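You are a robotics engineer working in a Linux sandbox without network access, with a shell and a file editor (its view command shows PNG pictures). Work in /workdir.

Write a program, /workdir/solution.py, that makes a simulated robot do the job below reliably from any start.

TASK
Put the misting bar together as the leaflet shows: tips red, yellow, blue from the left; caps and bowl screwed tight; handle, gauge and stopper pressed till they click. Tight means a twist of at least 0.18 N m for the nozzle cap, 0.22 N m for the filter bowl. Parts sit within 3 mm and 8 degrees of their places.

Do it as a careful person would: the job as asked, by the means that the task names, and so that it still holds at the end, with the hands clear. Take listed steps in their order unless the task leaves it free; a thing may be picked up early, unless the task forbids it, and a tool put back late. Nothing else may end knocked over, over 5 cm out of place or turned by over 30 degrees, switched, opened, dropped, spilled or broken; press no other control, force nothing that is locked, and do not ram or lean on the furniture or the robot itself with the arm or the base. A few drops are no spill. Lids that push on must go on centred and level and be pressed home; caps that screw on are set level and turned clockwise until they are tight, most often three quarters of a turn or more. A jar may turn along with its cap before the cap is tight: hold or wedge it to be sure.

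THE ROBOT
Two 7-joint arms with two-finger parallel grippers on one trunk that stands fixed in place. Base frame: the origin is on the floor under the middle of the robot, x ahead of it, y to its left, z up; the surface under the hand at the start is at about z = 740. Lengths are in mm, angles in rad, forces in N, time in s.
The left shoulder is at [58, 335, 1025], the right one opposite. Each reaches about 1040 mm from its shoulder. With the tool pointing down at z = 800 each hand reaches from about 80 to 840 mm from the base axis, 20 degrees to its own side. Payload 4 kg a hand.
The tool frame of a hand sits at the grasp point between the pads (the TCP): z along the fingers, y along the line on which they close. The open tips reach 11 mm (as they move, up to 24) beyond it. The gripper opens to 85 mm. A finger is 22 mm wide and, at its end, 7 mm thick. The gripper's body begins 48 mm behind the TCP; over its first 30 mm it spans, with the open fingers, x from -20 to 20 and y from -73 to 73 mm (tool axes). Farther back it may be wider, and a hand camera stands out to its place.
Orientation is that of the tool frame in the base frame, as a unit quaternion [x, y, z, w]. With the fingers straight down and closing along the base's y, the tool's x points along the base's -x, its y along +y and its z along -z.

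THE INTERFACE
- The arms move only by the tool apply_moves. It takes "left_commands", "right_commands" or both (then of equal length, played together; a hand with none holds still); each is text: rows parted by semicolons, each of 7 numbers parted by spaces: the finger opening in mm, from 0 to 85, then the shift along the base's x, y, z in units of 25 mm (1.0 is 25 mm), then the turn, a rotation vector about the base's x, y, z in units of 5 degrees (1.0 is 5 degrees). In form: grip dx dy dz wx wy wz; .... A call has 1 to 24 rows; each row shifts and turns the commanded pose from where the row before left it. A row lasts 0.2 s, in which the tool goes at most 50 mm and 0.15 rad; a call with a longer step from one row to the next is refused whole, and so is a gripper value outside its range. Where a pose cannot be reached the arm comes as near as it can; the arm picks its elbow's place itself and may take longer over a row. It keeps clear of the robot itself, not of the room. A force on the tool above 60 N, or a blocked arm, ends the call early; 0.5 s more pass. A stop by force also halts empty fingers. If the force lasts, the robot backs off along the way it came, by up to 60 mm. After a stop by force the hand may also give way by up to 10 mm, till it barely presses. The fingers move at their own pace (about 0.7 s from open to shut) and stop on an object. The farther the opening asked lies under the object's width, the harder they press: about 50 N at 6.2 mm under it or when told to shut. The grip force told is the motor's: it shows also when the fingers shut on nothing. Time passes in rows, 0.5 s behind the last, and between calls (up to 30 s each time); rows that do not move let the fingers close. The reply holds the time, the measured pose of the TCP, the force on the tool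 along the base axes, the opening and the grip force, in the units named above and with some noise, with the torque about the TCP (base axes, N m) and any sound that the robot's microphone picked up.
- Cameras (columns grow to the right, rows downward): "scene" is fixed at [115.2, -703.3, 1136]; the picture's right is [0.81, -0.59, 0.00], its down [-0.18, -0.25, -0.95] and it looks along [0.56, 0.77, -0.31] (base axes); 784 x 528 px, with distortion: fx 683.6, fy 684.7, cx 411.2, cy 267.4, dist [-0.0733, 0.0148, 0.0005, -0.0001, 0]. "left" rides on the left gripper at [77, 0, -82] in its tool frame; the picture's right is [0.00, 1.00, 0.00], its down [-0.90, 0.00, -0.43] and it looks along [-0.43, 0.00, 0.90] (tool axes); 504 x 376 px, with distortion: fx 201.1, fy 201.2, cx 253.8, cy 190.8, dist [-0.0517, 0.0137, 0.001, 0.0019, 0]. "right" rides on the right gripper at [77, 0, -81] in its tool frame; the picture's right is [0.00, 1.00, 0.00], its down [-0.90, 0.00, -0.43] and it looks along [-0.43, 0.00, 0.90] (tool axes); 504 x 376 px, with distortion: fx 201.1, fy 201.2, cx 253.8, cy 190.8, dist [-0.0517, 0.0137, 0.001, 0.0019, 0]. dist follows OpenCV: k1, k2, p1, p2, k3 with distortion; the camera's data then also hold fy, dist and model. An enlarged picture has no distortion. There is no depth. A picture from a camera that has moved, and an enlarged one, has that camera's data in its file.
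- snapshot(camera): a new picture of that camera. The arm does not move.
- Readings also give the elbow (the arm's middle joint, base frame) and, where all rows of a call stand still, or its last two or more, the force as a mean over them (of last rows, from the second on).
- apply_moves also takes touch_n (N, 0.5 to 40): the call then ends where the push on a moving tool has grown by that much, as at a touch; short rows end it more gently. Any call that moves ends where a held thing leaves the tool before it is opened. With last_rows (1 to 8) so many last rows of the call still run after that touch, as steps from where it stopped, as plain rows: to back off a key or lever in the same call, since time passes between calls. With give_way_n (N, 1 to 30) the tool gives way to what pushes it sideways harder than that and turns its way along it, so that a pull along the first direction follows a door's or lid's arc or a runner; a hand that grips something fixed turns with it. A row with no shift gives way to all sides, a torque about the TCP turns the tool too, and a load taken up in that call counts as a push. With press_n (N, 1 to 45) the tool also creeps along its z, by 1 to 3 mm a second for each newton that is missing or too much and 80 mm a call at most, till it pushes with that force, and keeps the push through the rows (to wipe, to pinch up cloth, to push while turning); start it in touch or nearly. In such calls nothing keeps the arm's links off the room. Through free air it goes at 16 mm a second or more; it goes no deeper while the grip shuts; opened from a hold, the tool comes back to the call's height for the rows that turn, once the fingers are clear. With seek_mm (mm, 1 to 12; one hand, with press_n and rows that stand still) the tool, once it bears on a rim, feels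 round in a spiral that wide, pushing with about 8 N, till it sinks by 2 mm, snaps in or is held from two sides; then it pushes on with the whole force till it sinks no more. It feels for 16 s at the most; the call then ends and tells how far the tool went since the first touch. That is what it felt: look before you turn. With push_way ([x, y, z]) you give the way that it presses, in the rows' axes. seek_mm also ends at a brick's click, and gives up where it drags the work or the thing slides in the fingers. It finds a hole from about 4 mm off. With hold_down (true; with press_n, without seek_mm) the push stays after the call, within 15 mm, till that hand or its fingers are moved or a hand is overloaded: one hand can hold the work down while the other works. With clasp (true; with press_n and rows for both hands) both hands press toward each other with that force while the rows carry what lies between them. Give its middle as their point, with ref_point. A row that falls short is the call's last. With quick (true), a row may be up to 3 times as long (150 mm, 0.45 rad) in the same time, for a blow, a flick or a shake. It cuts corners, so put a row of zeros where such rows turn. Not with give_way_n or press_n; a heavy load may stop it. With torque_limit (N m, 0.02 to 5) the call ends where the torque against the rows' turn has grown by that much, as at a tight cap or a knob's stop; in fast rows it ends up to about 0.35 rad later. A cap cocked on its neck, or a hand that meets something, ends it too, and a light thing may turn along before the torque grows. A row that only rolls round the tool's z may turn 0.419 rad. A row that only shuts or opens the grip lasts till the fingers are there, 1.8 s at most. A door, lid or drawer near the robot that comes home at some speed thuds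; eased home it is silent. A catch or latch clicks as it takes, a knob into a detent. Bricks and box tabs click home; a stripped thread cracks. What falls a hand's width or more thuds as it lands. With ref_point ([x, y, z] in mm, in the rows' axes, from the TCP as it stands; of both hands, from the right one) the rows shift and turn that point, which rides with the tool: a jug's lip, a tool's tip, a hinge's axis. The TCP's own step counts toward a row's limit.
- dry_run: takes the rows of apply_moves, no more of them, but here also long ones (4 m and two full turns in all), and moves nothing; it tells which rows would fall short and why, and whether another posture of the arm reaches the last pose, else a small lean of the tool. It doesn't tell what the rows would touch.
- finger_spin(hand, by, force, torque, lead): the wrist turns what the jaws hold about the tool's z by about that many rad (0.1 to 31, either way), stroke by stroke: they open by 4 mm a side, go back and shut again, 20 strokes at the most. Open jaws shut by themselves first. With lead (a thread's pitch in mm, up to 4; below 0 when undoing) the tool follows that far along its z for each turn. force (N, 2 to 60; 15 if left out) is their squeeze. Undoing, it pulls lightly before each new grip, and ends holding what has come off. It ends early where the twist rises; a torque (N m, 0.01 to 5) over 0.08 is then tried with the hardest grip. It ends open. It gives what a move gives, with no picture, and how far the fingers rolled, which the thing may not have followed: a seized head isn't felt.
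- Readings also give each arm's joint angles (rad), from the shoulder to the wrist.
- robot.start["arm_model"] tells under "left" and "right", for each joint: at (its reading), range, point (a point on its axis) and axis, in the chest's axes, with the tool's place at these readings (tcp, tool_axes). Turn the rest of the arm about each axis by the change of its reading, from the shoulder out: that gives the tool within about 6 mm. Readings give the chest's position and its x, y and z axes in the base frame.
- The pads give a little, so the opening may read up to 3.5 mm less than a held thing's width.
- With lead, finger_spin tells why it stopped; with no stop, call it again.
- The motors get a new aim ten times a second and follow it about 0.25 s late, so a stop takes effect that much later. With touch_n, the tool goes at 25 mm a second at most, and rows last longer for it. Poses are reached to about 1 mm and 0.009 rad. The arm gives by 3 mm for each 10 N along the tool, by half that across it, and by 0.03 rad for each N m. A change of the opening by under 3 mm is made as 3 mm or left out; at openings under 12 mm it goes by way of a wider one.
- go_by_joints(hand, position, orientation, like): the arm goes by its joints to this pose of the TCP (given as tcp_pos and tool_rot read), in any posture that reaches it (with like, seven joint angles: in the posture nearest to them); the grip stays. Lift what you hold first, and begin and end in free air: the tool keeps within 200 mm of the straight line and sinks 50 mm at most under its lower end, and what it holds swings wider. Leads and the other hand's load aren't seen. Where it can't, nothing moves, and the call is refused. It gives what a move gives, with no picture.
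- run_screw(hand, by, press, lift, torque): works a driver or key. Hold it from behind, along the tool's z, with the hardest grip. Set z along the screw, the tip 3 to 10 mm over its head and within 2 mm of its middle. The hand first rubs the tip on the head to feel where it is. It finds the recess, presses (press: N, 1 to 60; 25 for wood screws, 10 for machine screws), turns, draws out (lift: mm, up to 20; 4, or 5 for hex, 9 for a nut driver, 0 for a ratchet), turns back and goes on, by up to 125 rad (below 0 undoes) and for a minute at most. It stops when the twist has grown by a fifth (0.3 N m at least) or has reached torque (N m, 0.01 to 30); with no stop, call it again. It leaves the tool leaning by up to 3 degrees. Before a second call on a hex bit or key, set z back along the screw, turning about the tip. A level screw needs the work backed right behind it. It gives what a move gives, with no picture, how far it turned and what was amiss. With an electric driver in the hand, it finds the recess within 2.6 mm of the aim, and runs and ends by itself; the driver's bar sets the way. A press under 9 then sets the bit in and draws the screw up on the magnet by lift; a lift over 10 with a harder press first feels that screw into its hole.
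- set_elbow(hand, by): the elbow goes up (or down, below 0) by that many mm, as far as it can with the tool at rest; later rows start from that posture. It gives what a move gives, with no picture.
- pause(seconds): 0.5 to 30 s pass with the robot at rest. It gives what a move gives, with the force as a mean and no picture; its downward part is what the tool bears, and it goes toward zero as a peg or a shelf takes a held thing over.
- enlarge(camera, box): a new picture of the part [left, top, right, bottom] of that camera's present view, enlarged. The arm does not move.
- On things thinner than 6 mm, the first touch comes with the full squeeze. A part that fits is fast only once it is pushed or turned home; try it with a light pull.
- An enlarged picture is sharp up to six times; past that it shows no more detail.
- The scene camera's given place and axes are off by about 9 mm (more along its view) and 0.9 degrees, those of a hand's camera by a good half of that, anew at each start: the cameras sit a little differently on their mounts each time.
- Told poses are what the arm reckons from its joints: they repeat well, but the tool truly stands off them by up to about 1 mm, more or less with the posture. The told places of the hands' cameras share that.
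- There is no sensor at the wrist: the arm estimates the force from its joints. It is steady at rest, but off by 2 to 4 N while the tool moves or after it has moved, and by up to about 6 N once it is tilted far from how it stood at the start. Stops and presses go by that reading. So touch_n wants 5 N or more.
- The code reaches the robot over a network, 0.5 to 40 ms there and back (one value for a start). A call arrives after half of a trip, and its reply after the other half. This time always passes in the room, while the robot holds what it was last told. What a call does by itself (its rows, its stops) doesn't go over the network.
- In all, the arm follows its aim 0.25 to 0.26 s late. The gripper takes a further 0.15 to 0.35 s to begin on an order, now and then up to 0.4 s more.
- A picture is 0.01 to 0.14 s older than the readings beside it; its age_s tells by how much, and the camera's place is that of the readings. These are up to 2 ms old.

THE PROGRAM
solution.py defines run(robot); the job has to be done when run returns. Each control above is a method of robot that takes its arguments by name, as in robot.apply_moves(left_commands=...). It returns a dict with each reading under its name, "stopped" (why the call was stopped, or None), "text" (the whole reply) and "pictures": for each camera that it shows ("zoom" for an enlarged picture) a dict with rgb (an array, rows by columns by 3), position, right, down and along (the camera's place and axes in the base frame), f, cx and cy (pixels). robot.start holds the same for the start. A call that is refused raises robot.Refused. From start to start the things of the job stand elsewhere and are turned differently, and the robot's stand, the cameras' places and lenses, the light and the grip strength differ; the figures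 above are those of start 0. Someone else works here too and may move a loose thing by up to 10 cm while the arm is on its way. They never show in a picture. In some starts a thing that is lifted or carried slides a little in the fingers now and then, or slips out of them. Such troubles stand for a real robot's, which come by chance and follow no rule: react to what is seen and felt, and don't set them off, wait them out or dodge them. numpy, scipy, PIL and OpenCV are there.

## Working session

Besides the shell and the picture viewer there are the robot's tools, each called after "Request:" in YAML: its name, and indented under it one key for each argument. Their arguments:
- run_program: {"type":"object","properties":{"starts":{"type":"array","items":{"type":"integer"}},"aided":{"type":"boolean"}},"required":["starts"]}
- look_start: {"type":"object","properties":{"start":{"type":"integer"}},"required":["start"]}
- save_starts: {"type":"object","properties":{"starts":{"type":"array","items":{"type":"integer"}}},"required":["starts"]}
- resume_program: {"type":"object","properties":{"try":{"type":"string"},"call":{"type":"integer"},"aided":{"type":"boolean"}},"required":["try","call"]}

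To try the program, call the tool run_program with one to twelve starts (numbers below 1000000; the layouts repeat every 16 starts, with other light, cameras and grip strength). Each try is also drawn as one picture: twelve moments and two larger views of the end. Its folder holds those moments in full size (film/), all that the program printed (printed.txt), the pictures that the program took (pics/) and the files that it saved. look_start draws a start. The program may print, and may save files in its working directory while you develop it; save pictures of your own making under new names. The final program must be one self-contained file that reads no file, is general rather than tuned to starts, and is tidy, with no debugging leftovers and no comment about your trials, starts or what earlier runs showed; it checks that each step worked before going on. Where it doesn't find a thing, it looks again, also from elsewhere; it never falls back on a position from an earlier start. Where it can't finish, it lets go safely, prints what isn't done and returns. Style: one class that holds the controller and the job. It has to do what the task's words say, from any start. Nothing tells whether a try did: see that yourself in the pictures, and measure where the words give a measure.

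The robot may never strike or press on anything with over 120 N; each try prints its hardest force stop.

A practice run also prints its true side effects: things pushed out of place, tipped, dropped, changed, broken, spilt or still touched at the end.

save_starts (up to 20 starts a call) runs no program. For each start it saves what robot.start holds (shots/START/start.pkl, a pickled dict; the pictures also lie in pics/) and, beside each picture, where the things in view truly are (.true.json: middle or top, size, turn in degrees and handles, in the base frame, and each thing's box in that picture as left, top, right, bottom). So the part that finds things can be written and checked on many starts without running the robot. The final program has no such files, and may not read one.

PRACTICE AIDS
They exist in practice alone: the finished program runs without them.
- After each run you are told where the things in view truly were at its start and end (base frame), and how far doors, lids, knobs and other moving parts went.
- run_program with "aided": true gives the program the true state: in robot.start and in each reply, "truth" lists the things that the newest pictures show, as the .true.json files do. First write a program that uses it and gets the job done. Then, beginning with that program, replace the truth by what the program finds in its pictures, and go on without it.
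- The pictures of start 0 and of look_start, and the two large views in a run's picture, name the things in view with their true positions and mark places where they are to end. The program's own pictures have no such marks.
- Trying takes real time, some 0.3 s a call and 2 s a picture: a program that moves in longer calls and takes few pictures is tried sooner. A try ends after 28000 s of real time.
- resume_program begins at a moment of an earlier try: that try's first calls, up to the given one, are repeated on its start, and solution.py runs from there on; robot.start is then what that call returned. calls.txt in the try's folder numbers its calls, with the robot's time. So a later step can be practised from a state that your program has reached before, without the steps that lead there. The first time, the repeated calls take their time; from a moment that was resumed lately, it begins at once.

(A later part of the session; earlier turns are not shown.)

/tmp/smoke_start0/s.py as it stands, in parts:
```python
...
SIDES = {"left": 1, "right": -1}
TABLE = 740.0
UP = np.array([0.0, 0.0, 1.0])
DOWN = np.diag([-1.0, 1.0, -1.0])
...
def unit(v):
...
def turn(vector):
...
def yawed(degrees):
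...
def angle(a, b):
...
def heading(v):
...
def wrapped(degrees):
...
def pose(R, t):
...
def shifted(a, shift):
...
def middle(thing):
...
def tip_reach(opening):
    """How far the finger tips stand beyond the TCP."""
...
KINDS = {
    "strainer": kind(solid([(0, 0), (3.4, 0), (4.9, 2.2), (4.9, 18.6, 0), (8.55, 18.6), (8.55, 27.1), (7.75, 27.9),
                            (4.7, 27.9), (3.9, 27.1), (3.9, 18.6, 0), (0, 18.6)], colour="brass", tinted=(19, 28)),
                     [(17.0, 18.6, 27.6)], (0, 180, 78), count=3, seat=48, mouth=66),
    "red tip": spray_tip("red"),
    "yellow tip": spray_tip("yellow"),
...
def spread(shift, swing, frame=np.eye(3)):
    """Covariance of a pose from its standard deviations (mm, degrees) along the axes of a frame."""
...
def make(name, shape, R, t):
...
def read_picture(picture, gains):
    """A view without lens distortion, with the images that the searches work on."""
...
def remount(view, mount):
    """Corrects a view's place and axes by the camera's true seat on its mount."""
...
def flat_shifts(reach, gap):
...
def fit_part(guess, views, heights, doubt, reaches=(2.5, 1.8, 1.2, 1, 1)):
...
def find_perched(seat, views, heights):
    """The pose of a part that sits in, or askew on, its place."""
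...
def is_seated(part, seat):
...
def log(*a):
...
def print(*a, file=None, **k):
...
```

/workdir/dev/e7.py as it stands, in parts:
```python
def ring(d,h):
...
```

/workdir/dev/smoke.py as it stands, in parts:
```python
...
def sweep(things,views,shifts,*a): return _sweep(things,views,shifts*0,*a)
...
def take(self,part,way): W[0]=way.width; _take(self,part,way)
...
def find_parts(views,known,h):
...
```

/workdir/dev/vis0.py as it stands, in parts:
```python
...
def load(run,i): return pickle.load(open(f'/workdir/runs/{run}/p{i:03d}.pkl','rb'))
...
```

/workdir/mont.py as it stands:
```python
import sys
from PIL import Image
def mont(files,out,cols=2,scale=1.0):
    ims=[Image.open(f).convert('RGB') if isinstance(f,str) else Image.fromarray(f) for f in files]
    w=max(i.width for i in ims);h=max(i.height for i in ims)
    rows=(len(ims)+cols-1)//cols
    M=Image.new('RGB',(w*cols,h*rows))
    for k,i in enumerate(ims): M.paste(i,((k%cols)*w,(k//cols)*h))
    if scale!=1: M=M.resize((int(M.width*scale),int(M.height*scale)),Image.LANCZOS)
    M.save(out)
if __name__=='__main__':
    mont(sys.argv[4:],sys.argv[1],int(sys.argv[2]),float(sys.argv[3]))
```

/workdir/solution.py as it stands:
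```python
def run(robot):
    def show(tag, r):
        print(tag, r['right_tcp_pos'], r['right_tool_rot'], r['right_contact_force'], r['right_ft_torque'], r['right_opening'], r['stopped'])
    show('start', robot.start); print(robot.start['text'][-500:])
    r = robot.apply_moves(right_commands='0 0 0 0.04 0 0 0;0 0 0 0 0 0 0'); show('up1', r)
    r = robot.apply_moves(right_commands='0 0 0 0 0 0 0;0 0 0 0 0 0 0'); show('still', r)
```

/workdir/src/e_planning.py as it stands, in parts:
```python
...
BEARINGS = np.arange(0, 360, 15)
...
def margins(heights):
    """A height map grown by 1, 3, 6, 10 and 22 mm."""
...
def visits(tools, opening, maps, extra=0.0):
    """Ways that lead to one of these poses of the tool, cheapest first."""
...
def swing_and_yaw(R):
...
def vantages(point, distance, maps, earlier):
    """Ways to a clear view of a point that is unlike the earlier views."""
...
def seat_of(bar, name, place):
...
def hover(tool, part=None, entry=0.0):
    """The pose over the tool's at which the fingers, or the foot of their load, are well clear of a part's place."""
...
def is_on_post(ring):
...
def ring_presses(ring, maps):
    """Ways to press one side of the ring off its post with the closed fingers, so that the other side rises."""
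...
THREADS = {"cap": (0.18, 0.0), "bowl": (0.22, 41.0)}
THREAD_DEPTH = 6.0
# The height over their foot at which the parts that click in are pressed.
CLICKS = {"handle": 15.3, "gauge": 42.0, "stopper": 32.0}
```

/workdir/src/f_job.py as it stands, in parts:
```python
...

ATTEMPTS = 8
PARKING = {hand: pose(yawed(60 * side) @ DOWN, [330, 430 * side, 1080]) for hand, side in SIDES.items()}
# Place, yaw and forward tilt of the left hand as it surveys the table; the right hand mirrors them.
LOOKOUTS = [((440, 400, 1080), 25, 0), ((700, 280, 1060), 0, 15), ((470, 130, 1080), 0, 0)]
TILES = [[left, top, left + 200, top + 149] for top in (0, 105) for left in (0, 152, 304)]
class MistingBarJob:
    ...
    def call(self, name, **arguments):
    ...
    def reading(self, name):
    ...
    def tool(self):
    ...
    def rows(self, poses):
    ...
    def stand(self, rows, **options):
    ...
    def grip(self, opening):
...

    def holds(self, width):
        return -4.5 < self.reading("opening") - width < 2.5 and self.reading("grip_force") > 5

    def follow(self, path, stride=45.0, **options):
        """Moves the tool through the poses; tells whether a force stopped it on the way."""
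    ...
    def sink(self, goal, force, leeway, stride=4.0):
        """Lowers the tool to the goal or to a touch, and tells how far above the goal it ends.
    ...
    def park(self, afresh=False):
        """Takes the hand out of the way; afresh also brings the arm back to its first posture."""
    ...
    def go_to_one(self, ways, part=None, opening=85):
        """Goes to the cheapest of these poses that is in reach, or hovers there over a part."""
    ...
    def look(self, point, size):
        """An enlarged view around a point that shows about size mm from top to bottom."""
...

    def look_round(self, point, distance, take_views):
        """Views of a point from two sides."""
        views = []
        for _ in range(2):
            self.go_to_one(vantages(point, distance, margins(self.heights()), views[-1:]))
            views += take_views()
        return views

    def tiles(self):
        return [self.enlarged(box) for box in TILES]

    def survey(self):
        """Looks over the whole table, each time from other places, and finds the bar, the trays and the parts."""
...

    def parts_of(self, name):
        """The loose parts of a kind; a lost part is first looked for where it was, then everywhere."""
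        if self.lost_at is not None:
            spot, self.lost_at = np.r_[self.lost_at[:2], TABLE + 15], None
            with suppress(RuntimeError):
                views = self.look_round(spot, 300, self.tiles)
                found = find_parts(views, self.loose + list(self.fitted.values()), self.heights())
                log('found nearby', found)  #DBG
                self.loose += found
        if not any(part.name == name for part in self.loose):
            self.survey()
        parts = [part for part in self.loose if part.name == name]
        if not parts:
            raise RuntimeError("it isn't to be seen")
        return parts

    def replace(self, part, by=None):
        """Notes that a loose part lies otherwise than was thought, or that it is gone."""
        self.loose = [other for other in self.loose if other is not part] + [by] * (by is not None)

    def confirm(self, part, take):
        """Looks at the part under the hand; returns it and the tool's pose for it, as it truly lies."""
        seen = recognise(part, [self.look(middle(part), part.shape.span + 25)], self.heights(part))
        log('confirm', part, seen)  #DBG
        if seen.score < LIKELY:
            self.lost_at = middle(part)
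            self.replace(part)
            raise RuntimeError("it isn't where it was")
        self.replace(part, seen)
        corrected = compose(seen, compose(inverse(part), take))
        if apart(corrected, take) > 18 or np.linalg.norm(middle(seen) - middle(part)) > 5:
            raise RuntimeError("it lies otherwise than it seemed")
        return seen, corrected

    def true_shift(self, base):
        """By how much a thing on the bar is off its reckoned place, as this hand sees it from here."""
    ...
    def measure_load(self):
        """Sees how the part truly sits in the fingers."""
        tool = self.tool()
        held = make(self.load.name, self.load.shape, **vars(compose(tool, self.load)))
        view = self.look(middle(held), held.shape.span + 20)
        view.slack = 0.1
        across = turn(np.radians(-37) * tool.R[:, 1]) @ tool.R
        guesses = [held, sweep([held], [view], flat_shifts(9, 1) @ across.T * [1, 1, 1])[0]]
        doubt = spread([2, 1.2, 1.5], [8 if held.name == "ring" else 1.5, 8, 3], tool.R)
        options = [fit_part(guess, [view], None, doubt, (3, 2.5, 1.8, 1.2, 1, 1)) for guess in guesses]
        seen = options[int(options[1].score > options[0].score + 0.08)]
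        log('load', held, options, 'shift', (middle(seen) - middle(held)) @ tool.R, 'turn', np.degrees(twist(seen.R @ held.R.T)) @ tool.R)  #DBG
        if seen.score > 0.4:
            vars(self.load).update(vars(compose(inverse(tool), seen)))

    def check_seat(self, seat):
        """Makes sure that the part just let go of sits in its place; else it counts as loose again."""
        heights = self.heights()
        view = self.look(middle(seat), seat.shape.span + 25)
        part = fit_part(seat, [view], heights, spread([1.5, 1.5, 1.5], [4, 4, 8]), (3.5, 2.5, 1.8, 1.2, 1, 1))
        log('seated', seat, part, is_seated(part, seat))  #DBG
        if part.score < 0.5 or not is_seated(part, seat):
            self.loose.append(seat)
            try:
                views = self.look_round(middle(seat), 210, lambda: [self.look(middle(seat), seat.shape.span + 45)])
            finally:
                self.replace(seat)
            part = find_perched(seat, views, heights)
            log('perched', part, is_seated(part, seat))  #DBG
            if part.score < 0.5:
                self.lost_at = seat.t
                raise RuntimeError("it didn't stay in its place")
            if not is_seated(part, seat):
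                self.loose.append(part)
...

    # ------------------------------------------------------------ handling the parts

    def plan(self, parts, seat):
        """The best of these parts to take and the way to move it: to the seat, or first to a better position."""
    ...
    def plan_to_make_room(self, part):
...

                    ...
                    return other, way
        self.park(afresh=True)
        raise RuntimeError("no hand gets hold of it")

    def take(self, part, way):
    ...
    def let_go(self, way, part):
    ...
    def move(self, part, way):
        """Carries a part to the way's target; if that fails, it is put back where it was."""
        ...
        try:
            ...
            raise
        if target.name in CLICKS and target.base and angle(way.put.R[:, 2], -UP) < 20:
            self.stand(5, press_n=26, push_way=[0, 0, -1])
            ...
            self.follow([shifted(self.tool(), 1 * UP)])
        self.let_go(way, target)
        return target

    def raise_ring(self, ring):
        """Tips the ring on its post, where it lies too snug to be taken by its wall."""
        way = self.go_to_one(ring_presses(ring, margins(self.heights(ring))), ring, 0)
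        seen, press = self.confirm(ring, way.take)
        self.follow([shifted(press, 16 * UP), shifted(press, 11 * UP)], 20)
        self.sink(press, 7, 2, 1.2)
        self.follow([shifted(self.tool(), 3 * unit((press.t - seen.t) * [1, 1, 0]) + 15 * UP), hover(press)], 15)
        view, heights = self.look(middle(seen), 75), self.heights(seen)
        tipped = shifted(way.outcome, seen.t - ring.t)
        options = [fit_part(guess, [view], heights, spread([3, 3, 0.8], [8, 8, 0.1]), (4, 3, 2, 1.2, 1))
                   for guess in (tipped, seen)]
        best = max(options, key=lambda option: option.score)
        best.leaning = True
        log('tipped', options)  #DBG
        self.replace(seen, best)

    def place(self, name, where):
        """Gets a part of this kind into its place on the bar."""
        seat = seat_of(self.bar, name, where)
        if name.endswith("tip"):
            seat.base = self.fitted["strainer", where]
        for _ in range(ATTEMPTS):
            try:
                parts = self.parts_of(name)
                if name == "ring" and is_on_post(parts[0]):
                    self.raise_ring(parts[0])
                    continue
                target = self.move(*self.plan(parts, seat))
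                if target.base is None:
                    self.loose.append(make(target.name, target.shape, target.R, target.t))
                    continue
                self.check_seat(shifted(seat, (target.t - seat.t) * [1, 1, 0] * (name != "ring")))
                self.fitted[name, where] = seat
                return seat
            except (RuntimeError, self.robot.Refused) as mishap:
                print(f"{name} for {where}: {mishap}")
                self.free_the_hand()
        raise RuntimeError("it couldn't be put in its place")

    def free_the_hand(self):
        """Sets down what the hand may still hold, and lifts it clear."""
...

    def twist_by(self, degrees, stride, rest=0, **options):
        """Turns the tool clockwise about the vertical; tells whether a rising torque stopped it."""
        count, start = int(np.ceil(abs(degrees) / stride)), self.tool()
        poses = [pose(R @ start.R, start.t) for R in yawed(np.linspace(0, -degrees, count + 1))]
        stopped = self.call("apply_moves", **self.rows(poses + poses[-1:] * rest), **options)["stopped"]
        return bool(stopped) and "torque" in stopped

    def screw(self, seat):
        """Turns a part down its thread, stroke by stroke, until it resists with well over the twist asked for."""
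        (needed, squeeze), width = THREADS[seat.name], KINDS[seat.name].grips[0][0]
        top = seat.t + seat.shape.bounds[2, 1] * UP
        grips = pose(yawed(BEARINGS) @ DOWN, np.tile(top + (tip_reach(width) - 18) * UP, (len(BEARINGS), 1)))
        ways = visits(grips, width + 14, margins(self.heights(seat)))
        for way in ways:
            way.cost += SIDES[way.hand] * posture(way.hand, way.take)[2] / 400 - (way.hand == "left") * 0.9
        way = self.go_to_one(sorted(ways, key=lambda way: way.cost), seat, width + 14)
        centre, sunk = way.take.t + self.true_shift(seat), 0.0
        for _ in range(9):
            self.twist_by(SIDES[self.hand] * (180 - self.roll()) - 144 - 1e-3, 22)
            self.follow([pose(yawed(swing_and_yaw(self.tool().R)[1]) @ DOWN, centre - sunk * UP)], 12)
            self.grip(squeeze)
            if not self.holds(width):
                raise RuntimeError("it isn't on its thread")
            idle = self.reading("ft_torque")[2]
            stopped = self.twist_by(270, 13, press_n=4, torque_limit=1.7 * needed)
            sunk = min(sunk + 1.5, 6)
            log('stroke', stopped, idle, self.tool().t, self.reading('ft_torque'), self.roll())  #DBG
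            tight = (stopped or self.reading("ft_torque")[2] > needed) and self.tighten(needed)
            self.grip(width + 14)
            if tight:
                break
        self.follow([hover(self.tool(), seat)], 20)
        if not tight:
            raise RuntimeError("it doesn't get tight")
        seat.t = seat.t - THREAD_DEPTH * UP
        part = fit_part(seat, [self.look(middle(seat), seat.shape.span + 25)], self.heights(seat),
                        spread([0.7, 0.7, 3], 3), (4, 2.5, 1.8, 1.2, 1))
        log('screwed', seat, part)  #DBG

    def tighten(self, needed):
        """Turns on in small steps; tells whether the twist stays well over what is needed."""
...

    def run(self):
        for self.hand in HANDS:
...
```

```bash
cd /workdir; python3 mont.py a.png 3 1 runs/014_start1602/pics/090_zoom.png runs/014_start1602/pics/093_zoom.png runs/014_start1602/pics/094_zoom.png; python3 -c "
import pickle
m=pickle.load(open('runs/014_start1602/metas.pkl','rb'))
print([ (x['n']) for x in m][50:70])"; cat runs/014_start1602/pics/090_zoom.json | head -c 600
```

```text
[78, 79, 82, 83, 86, 87, 91, 96, 97, 98, 99, 100, 101, 105, 106, 107, 108, 109, 110, 114]
{"position": [614.6, -250.2, 1020.2], "right": [0.6415, -0.7671, -0.0032], "down": [-0.689, -0.578, 0.4372], "along": [-0.3372, -0.2783, -0.8993], "f": 357.8, "cx": 444.9, "cy": 358.8, "age_s": 0.027}
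```

View /workdir/v/a.png

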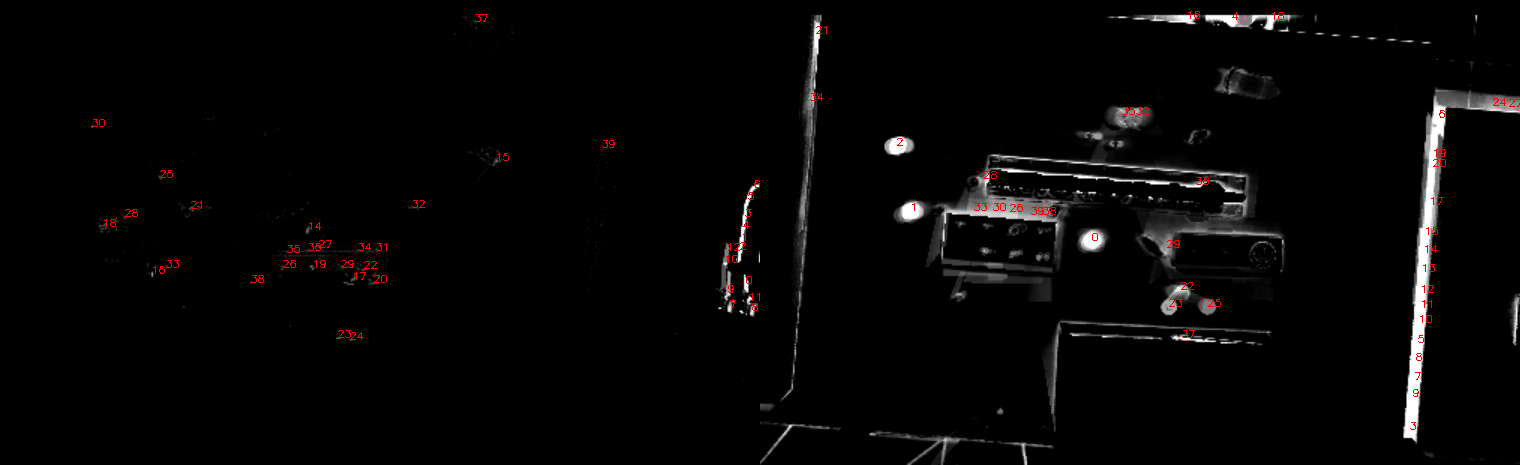

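```bash
cd /workdir; cat mont.py; ls *.png 2>/dev/null; cat >> dev/off.py <<'EOF'
import json,os
from PIL import Image
def runviews(run,ns):
    """views of a dev run by call number"""
    d='/workdir/runs/'+run; metas=pickle.load(open(d+'/metas.pkl','rb')); js=[(f,json.load(open(f))) for f in sorted(glob.glob(d+'/pics/*.json'))]; out=[]
    for n in ns:
        k=[i for i,m in enumerate(metas) if m['n']==n][0]; m=metas[k]; p=dict(m['pic'])
        same=lambda j,p:np.allclose(j['position'],p['position'],atol=.06) and abs(j['f']-p['f'])<.2 and abs(j['cx']-p['cx'])<.2 and abs(j['cy']-p['cy'])<.2 and abs(j.get('age_s',0)-p.get('age_s',0))<1e-3
        f=[f for f,j in js if same(j,p)][0]; p['rgb']=np.array(Image.open(f[:-4]+'png').convert('RGB'))
        v=read_picture(p,m['gains']); v.hand,v.tool,v.blockers,v.truth,v.load,v.n,v.rgb,v.file=m['hand'],m['tool'],m['blockers'],m['truth'],m['load'],n,p['rgb'],f; remount(v,m['mount']); out.append(v)
    return out
def state(run,n=None):
    import gzip
    fs=sorted(glob.glob('/workdir/runs/'+run+'/state*.gz')); f=[f for f in fs if n is None or int(f[-11:-7])<=n][-1]
    st=Record(**pickle.load(gzip.open(f))); st.ground=st.ground.astype(np.float32)/20
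    def heavy(n,R,t,l): p=make(n,KINDS[n].shape,R,t); p.leaning=l; return p
    st.loose=[heavy(*t) for t in st.loose]; st.fitted={k:heavy(*t) for k,t in st.fitted.items()}; return st
EOF
cat > pics.py <<'EOF'
from dev.off import *
ims=[]
for a in sys.argv[1:]:
    run,ns=a.split(':'); ims+=[v.rgb for v in runviews(run,[int(n) for n in ns.split(',')])]
mont(ims,'/workdir/v/p.png',min(len(ims),4 if len(ims)>6 else 3),1 if len(ims)<=6 else .75)
EOF
python3 pics.py 014_start1602:91,114 014_start1603:260
```

```text
import sys
from PIL import Image
def mont(files,out,cols=2,scale=1.0):
    ims=[Image.open(f).convert('RGB') if isinstance(f,str) else Image.fromarray(f) for f in files]
    w=max(i.width for i in ims);h=max(i.height for i in ims)
    rows=(len(ims)+cols-1)//cols
    M=Image.new('RGB',(w*cols,h*rows))
    for k,i in enumerate(ims): M.paste(i,((k%cols)*w,(k//cols)*h))
    if scale!=1: M=M.resize((int(M.width*scale),int(M.height*scale)),Image.LANCZOS)
    M.save(out)
if __name__=='__main__':
    mont(sys.argv[4:],sys.argv[1],int(sys.argv[2]),float(sys.argv[3]))
a.png
```

View /workdir/v/p.png

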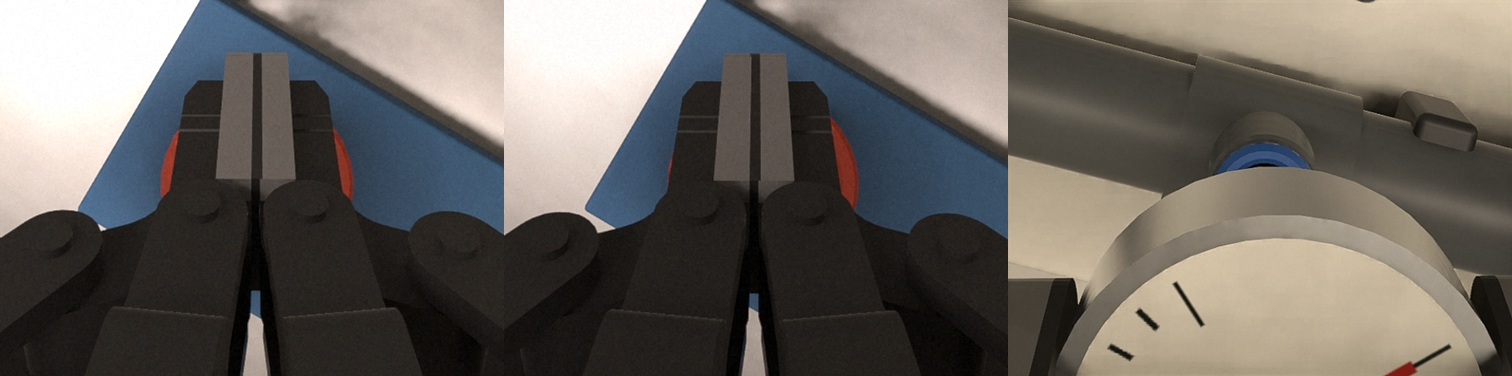

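```bash
cd /workdir; rm -f a.png; cp -r src /tmp/src_014; python3 - <<'EOF'
import re
s=open('src/f_job.py').read()
def between(a,b,new):
    global s
    i=s.index(a); j=s.index(b,i); s=s[:i]+new+s[j:]
between('    def parts_of(self, name):','    def replace(self','''    def look_for_lost(self, point):
        """Looks round a point for the parts that are missing."""
        self.lost_at = None
        with suppress(RuntimeError):
            views = self.look_round(np.r_[point[:2], TABLE + 15], 300, self.tiles)
            found = find_parts(views, self.loose + list(self.fitted.values()), self.heights())
            log('found nearby', found)  #DBG
            self.loose += found

    def parts_for(self, seat):
        """The loose parts that fit a seat; a lost one is looked for where it was, then everywhere, then on the seat."""
        if self.lost_at is not None:
            self.look_for_lost(self.lost_at)
        if not any(part.name == seat.name for part in self.loose):
            self.survey()
        parts = [part for part in self.loose if part.name == seat.name]
        if not parts:
            self.lost_at = seat.t
            raise RuntimeError("it isn't to be seen")
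        return parts

    def lose(self, part):
        self.lost_at = middle(part)
        self.replace(part)

''')
s=s.replace('''            self.lost_at = middle(part)
            self.replace(part)
            raise RuntimeError("it isn't where''','''            self.lose(part)
            raise RuntimeError("it isn't where''')
s=s.replace('''            self.lost_at = middle(part)
            self.replace(part)
            raise RuntimeError("the fingers didn't''','''            self.lose(part)
            raise RuntimeError("the fingers didn't''')
s=s.replace('''        across = turn(np.radians(-37) * tool.R[:, 1]) @ tool.R
        guesses = [held, sweep([held], [view], flat_shifts(9, 1) @ across.T * [1, 1, 1])[0]]
''','''        guesses = [held, sweep([held], [view], flat_shifts(9, 1)[:, [0, 2, 1]] @ tool.R.T)[0]]
''')
between('    def check_seat(self','    # ------------------------------------------------------------ handling','''    def inspect(self, seat):
        """The part on a seat, as seen from here or, if in doubt, from two other sides; None if it isn't there."""
        heights = self.heights(seat)
        view = self.look(middle(seat), seat.shape.span + 25)
        part = fit_part(seat, [view], heights, spread(1.5, [4, 4, 8]), (3.5, 2.5, 1.8, 1.2, 1, 1))
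        log('seated', seat, part, part.evidence, is_seated(part, seat))  #DBG
        if part.score < 0.5 or not is_seated(part, seat):
            views = self.look_round(middle(seat), 210, lambda: [self.look(middle(seat), seat.shape.span + 45)], seat)
            part = find_perched(seat, views, heights)
            log('perched', part, is_seated(part, seat))  #DBG
        return part if part.score > 0.5 else None

''')
between('    def look_round(self','    def tiles(self','''    def look_round(self, point, distance, take_views, *maybe_there):
        """Views of a point from two sides, with the arm also keeping clear of things that may be there."""
        views, known = [], self.loose
        self.loose = known + list(maybe_there)
        try:
            for _ in range(2):
                self.go_to_one(vantages(point, distance, margins(self.heights()), views[-1:]))
                views += take_views()
        finally:
            self.loose = known
        return views

''')
s=s.replace('''        self.park(afresh=True)
        raise RuntimeError("no hand gets hold of it")''','''        self.park(afresh=True)
        self.lose(part)
        raise RuntimeError("no hand gets hold of it")''')
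between('''        if target.name in CLICKS and target.base''','''        self.let_go(way, target)''','')
between('    def raise_ring(self','    def free_the_hand','''    def raise_ring(self, ring):
        """Tips the ring on its post, where it lies too snug to be taken by its wall."""
        way = self.go_to_one(ring_presses(ring, margins(self.heights(ring))), ring, 55)
        seen, press = self.confirm(ring, way.take)
        self.grip(0)
        self.follow([shifted(press, 16 * UP), shifted(press, 11 * UP)], 20)
        self.sink(press, 7, 2, 1.2)
        self.follow([shifted(self.tool(), 3 * unit((press.t - seen.t) * [1, 1, 0]) + 15 * UP), hover(press)], 15)
        self.grip(55)
        view, heights = self.look(middle(seen), 75), self.heights(seen)
        tipped = shifted(way.outcome, seen.t - ring.t)
        options = [fit_part(guess, [view], heights, spread([3, 3, 0.8], [8, 8, 0.1]), (4, 3, 2, 1.2, 1))
                   for guess in (tipped, seen)]
        best = max(options, key=lambda option: option.score)
        best.leaning = True
        log('tipped', options)  #DBG
        self.replace(seen, best)

    def bring(self, seat):
        """Gets a part one step nearer to a seat; tells whether it may now be on it."""
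        if self.lost_at is not None and np.linalg.norm((self.lost_at - seat.t)[:2]) < 45:
            self.lost_at = None
            return True
        parts = self.parts_for(seat)
        if seat.name == "ring" and is_on_post(parts[0]):
            self.raise_ring(parts[0])
            return False
        target = self.move(*self.plan(parts, seat))
        if target.base is None:
            self.loose.append(make(target.name, target.shape, target.R, target.t))
        return target.base is not None

    def place(self, seat):
        """Gets a part onto a seat and sees that it sits there."""
        for _ in range(ATTEMPTS):
            try:
                if self.bring(seat):
                    part = self.inspect(seat)
                    if part is None:
                        self.look_for_lost(seat.t)
                        raise RuntimeError("it isn't on its place")
                    if is_seated(part, seat):
                        return
                    self.loose.append(part)
                    raise RuntimeError("it sits askew")
            except (RuntimeError, self.robot.Refused) as mishap:
                print(f"{seat.name}: {mishap}")
                self.free_the_hand()
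        raise RuntimeError("it couldn't be put in its place")

''')
between('    def twist_by(self','    def run(self):','''    def twist_by(self, degrees, stride, rest=0, **options):
        """Turns the tool clockwise about the vertical; tells how far it got."""
        count, start, roll = int(np.ceil(abs(degrees) / stride)), self.tool(), self.roll()
        poses = [pose(R @ start.R, start.t) for R in yawed(np.linspace(0, -degrees, count + 1))]
        if poses[1:]:
            self.call("apply_moves", **self.rows(poses + poses[-1:] * rest), **options)
        return abs(self.roll() - roll)

    def felt_twist(self, count):
        """The twist that the arm reads, as a mean over small turns."""
        twists = []
        for _ in range(count):
            self.twist_by(3, 4, rest=2)
            twists.append(self.reading("ft_torque")[2])
        log('twists', str(np.round(twists, 2).tolist()), self.reading('grip_force'))  #DBG
        return np.mean(twists)

    def screw(self, seat):
        """Turns a part down its thread, stroke by stroke, until it resists with more than the twist asked for."""
        (needed, squeeze), width = THREADS[seat.name], KINDS[seat.name].grips[0][0]
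        top = seat.t + seat.shape.bounds[2, 1] * UP
        grips = pose(yawed(BEARINGS) @ DOWN, np.tile(top + (tip_reach(width) - 18) * UP, (len(BEARINGS), 1)))
        way = self.go_to_one(visits(grips, width + 14, margins(self.heights(seat))), seat, width + 14)
        centre, turned, twist_felt = way.take.t + self.true_shift(seat), 0.0, 0.0
        while twist_felt < 1.15 * needed and turned < 2 * THREAD_TURN:
            self.twist_by(SIDES[self.hand] * (180 - self.roll()) - STROKE / 2 - 25, 22)
            sunk = THREAD_DEPTH * min(turned / THREAD_TURN, 1)
            self.follow([pose(yawed(swing_and_yaw(self.tool().R)[1]) @ DOWN, centre - sunk * UP)], 12)
            self.grip(squeeze)
            if not self.holds(width):
                raise RuntimeError("it isn't on its thread")
            wanted = np.clip(THREAD_TURN + 15 - turned, 45, STROKE)
            stroke = self.twist_by(wanted, 13, press_n=4, torque_limit=0.45)
            turned += max(stroke, 30)
            log('stroke', wanted, stroke, turned, self.tool().t, self.reading('ft_torque'), self.roll())  #DBG
            if turned > THREAD_TURN or stroke < wanted - 10:
                self.twist_by(8, 2)
                twist_felt = self.felt_twist(6)
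                self.grip(width + 14)
                twist_felt -= self.felt_twist(6)
                log('twist', twist_felt)  #DBG
            self.grip(width + 14)
        self.follow([hover(self.tool(), seat)], 20)
        if twist_felt < 1.15 * needed:
            raise RuntimeError("it doesn't get tight")
        seat.t = seat.t - THREAD_DEPTH * UP

    def click(self, seat, snaps):
        """Presses on a part with the closed fingers, each time harder, until it has clicked."""
        top = seat.t + CLICKS[seat.name] * UP
        turns = seat.R @ yawed([0, 180] if seat.name == "handle" else BEARINGS) @ DOWN
        R = (turn(np.radians([0, -10, -20])[:, None] * seat.R[:, 1])[:, None] @ turns).reshape(-1, 3, 3)
        presses = pose(R, top - tip_reach(0) * R[:, :, 2])
        ways = visits(presses, 0, margins(self.heights(seat)), angle(R[:, :, 2], -UP) / 4)
        press = shifted(self.go_to_one(ways, seat, 0).take, self.true_shift(seat))
        for force, deeper in ((30, 0), (45, 0), (45, 3)):
            if self.snaps == snaps:
                self.follow([shifted(press, 20 * UP), shifted(press, 12 * UP)], 20)
                self.sink(shifted(press, -4 * UP), 7, 7, 2.5)
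                self.stand(6, press_n=force, push_way=[0, 0, -1])
                self.follow([shifted(self.tool(), -deeper * UP)], 1)
                log('pressed', force, self.snaps, self.tool().t - press.t, self.reading('contact_force'))  #DBG
                self.follow([shifted(self.tool(), (GIVE * force + deeper) * UP)], 5)
        self.follow([shifted(press, 15 * UP), hover(press, seat)], 15)
        if self.snaps == snaps:
            raise RuntimeError("it doesn't click")
        self.grip(55)

    def carry_out(self, name, where):
        seat, snaps = seat_of(self.bar, name, where), self.snaps
        if name.endswith("tip"):
            seat.base = self.fitted["strainer", where]
        self.place(seat)
        self.fitted[name, where] = seat
        if name in THREADS:
            self.screw(seat)
        if name in CLICKS:
            self.click(seat, snaps)
        if name in (*THREADS, *CLICKS):
            part = self.inspect(seat)
            if part is None or not is_seated(part, seat):
                raise RuntimeError("it doesn't sit as it should")
        self.done.append((name, where))

''')
s=s.replace('''    def holds(self''','''    def holds(self''').replace('''ATTEMPTS = 8
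''','''ATTEMPTS = 8
GIVE = 0.3  # mm that the arm gives for each newton along the tool
STROKE = 240.0
''')
open('src/f_job.py','w').write(s)
s=open('src/e_planning.py').read()
s=s.replace('THREAD_DEPTH = 6.0\n','THREAD_DEPTH, THREAD_TURN = 6.0, 1100.0\n')
open('src/e_planning.py','w').write(s)
EOF
grep -n "def true_shift" -A14 src/f_job.py; cat dev/smoke.py | head -70; cat build.py
```

```text
302:    def true_shift(self, base):
303-        """By how much a thing on the bar is off its reckoned place, as this hand sees it from here."""
304-        view = self.look(base.t + min(base.shape.bounds[2, 1], PORT_HEIGHT) * UP, np.ptp(base.shape.bounds[0]) + 30)
305-        view.slack = 0.1
306-        if self.load:
307-            points = placed(self.load, self.load.shape.few)
308-            view.blockers = np.concatenate([view.blockers, [np.c_[points.min(0) - 1, points.max(0) + 1]]])
309-        above = [part for part in self.fitted.values() if part.t[2] > base.t[2] and part.shape is not base.shape]
310-        heights = stamp(np.full(MAP_SIZE, TABLE, np.float32), above)
311-        seen = refine(base, [view], spread([1.5, 1.5, 0.2], 0.1), (3, 2, 1.4, 1, 0.8), heights)
312-        log('base', base.name, seen.t - base.t, seen.score, seen.evidence)  #DBG
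313-        return (seen.t - base.t) * [1, 1, 0] * (seen.score > 0.4 and seen.evidence > 0.05)
314-
315-    def measure_load(self):
316-        """Sees how the part truly sits in the fingers."""
import sys,os,glob,random,subprocess
run_dir=sys.argv[1]; flaky=float(sys.argv[2]) if len(sys.argv)>2 else 0
src=''.join(open(f).read() for f in sorted(glob.glob('/workdir/src/*.py')))+'\nONLY=None\nRESUME=%r\n'%sorted(glob.glob('/workdir/runs/%s/state*'%run_dir))[0]+open('/workdir/dev/wrap.py').read()
os.makedirs('/tmp/smoke_start0',exist_ok=True); os.chdir('/tmp/smoke_start0'); open('s.py','w').write(src)
exec(compile(src,'/tmp/smoke_start0/s.py','exec'))
import gzip; st=pickle.load(gzip.open(RESUME)); W=[0]
class Fake:
    class Refused(Exception): pass
    def __init__(s):
        s.p={h:pose(PARKING[h].R,PARKING[h].t) for h in HANDS}; s.o=dict.fromkeys(HANDS,85.); s.t=0; s.start=s.rep()
    def rep(s,text='',**k):
        r=dict(time=s.t,stopped=None,text=text,**k)
        for h in HANDS:
            r.update({h+'_tcp_pos':s.p[h].t,h+'_tool_rot':Rotation.from_matrix(s.p[h].R).as_quat(),h+'_opening':max(s.o[h],W[0]),h+'_grip_force':20*(s.o[h]<W[0]),h+'_contact_force':[0,0,0],h+'_ft_torque':[0,0,.5],h+'_joint angles':[0]*6+[np.radians(posture(h,s.p[h])[2]-180)]})
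        return r
    def apply_moves(s,**k):
        for h in HANDS:
            if h+'_commands' in k:
                rows=[np.array(r.split(),float) for r in k[h+'_commands'].split(';')]; assert 1<=len(rows)<=24,len(rows)
                for r in rows:
                    assert np.linalg.norm(r[1:4])*25<=50 and (np.radians(5*np.linalg.norm(r[4:]))<=.15 or abs(r[6])*5<24 and np.abs(r[1:6]).max()<.01) and 0<=r[0]<=85,r
                    s.o[h]=r[0]; s.p[h]=pose(turn(np.radians(5*r[4:]))@s.p[h].R,s.p[h].t+25*r[1:4]); s.t+=.2
        s.t+=.5; return s.rep('heard: snap' if k.get('press_n',0)>30 else '')
    def dry_run(s,**k):
        assert len(list(k.values())[0].split(';'))<=24; return s.rep('every row is in reach' if random.random()>flaky else 'no')
    def go_by_joints(s,hand,**k): s.p[hand]=PARKING[hand]; return s.rep()
    def pic(s,camera):
        f=st['first'][camera]; c=compose(s.p[camera],compose(inverse(f.tool),pose(f.told_axes,f.told_eye)))
        return dict(rgb=np.random.randint(90,120,(376,504,3)).astype(np.uint8),f=600,cx=252,cy=188,position=c.t,right=c.R[:,0],down=c.R[:,1],along=c.R[:,2])
    def enlarge(s,camera,box): assert 0<=box[0]<box[2]<=504 and 0<=box[1]<box[3]<=376,box; return s.rep(pictures={'zoom':s.pic(camera)})
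    def snapshot(s,camera): return s.rep(pictures={camera:s.pic(camera)})
_refine,_sweep,_dial=refine,sweep,read_dial
def refine(thing,*a,**k):
    r=_refine(thing,*a,**k); r.R,r.t,r.score=thing.R,thing.t,(.9 if random.random()>flaky else .2); return r
def sweep(things,views,shifts,*a): return _sweep(things,views,shifts*0,*a)
def read_dial(g,v): R,s=g.R,g.score; _dial(g,v); g.R,g.score=R,s
_take,_screw=Dev.take,Dev.screw
def take(self,part,way): W[0]=way.width; _take(self,part,way)
def screw(self,seat): W[0]=KINDS[seat.name].grips[0][0]; _screw(self,seat); W[0]=0
Dev.take,Dev.screw=take,screw
def find_parts(views,known,h):
    out=[]
    for n,R,t,l in st['loose']:
        if sum(p.name==n for p in known+out)<KINDS[n].count and all(np.linalg.norm(p.t-t)>9 for p in known): out.append(make(n,KINDS[n].shape,R,t))
    return out
def find_behind(*a): return None
run(Fake())
import sys,glob
src=''.join(open(f).read() for f in sorted(glob.glob('/workdir/src/*.py')))
if sys.argv[1]=='final':
    src=''.join(l for l in src.splitlines(True) if not l.rstrip().endswith('#DBG'))
else:
    kw=dict(a.split('=',1) for a in sys.argv[2:])
    src+='\nONLY=%s\nRESUME=%r\n'%(kw.get('only','None'),kw.get('resume'))+open('/workdir/dev/wrap.py').read()
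compile(src,'solution.py','exec'); open('/workdir/solution.py','w').write(src); print(len(src.splitlines()),'lines')
```

```bash
cd /workdir; python3 - <<'EOF'
s=open('src/f_job.py').read()
s=s.replace('''        count, start, roll = int(np.ceil(abs(degrees) / stride)), self.tool(), self.roll()
        poses = [pose(R @ start.R, start.t) for R in yawed(np.linspace(0, -degrees, count + 1))]
        if poses[1:]:
            self.call("apply_moves", **self.rows(poses + poses[-1:] * rest), **options)
        return abs(self.roll() - roll)
''','''        count, start = int(abs(degrees) / stride) + 1, self.tool()
        poses = [pose(R @ start.R, start.t) for R in yawed(np.linspace(0, -degrees, count + 1))]
        self.call("apply_moves", **self.rows(poses + poses[-1:] * rest), **options)
        return degrees / 2 + wrapped(heading(start.R[:, 0]) - heading(self.tool().R[:, 0]) - degrees / 2)
''')
open('src/f_job.py','w').write(s)
s=open('dev/smoke.py').read()
s=s.replace("[0,0,.5]","[0,0,.5*(s.o[h]<W[0])]").replace(">30 else",">29 else")
open('dev/smoke.py','w').write(s)
EOF
time python3 dev/smoke.py 013_start1600 0.1; grep -c . /tmp/smoke_start0/log.txt; grep -A8 CRASH /tmp/smoke_start0/log.txt | head -30; grep -v '^[0-9 ]' /tmp/smoke_start0/log.txt | head -20; python3 build.py dev "only=[{'f':['filter'],'c':['valve','gauge','drain']}[k] for k in 'ffffffffffffcccc']"
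```

```text
5 mishaps; The misting bar is complete.
265
red tip: it isn't where it was
red tip: it isn't where it was
yellow tip: it isn't where it was
cap: the arm can't get there
stopper: it isn't where it was
The misting bar is complete.
1864 lines
real	0m55.669s
user	0m51.876s
sys	0m1.534s
```

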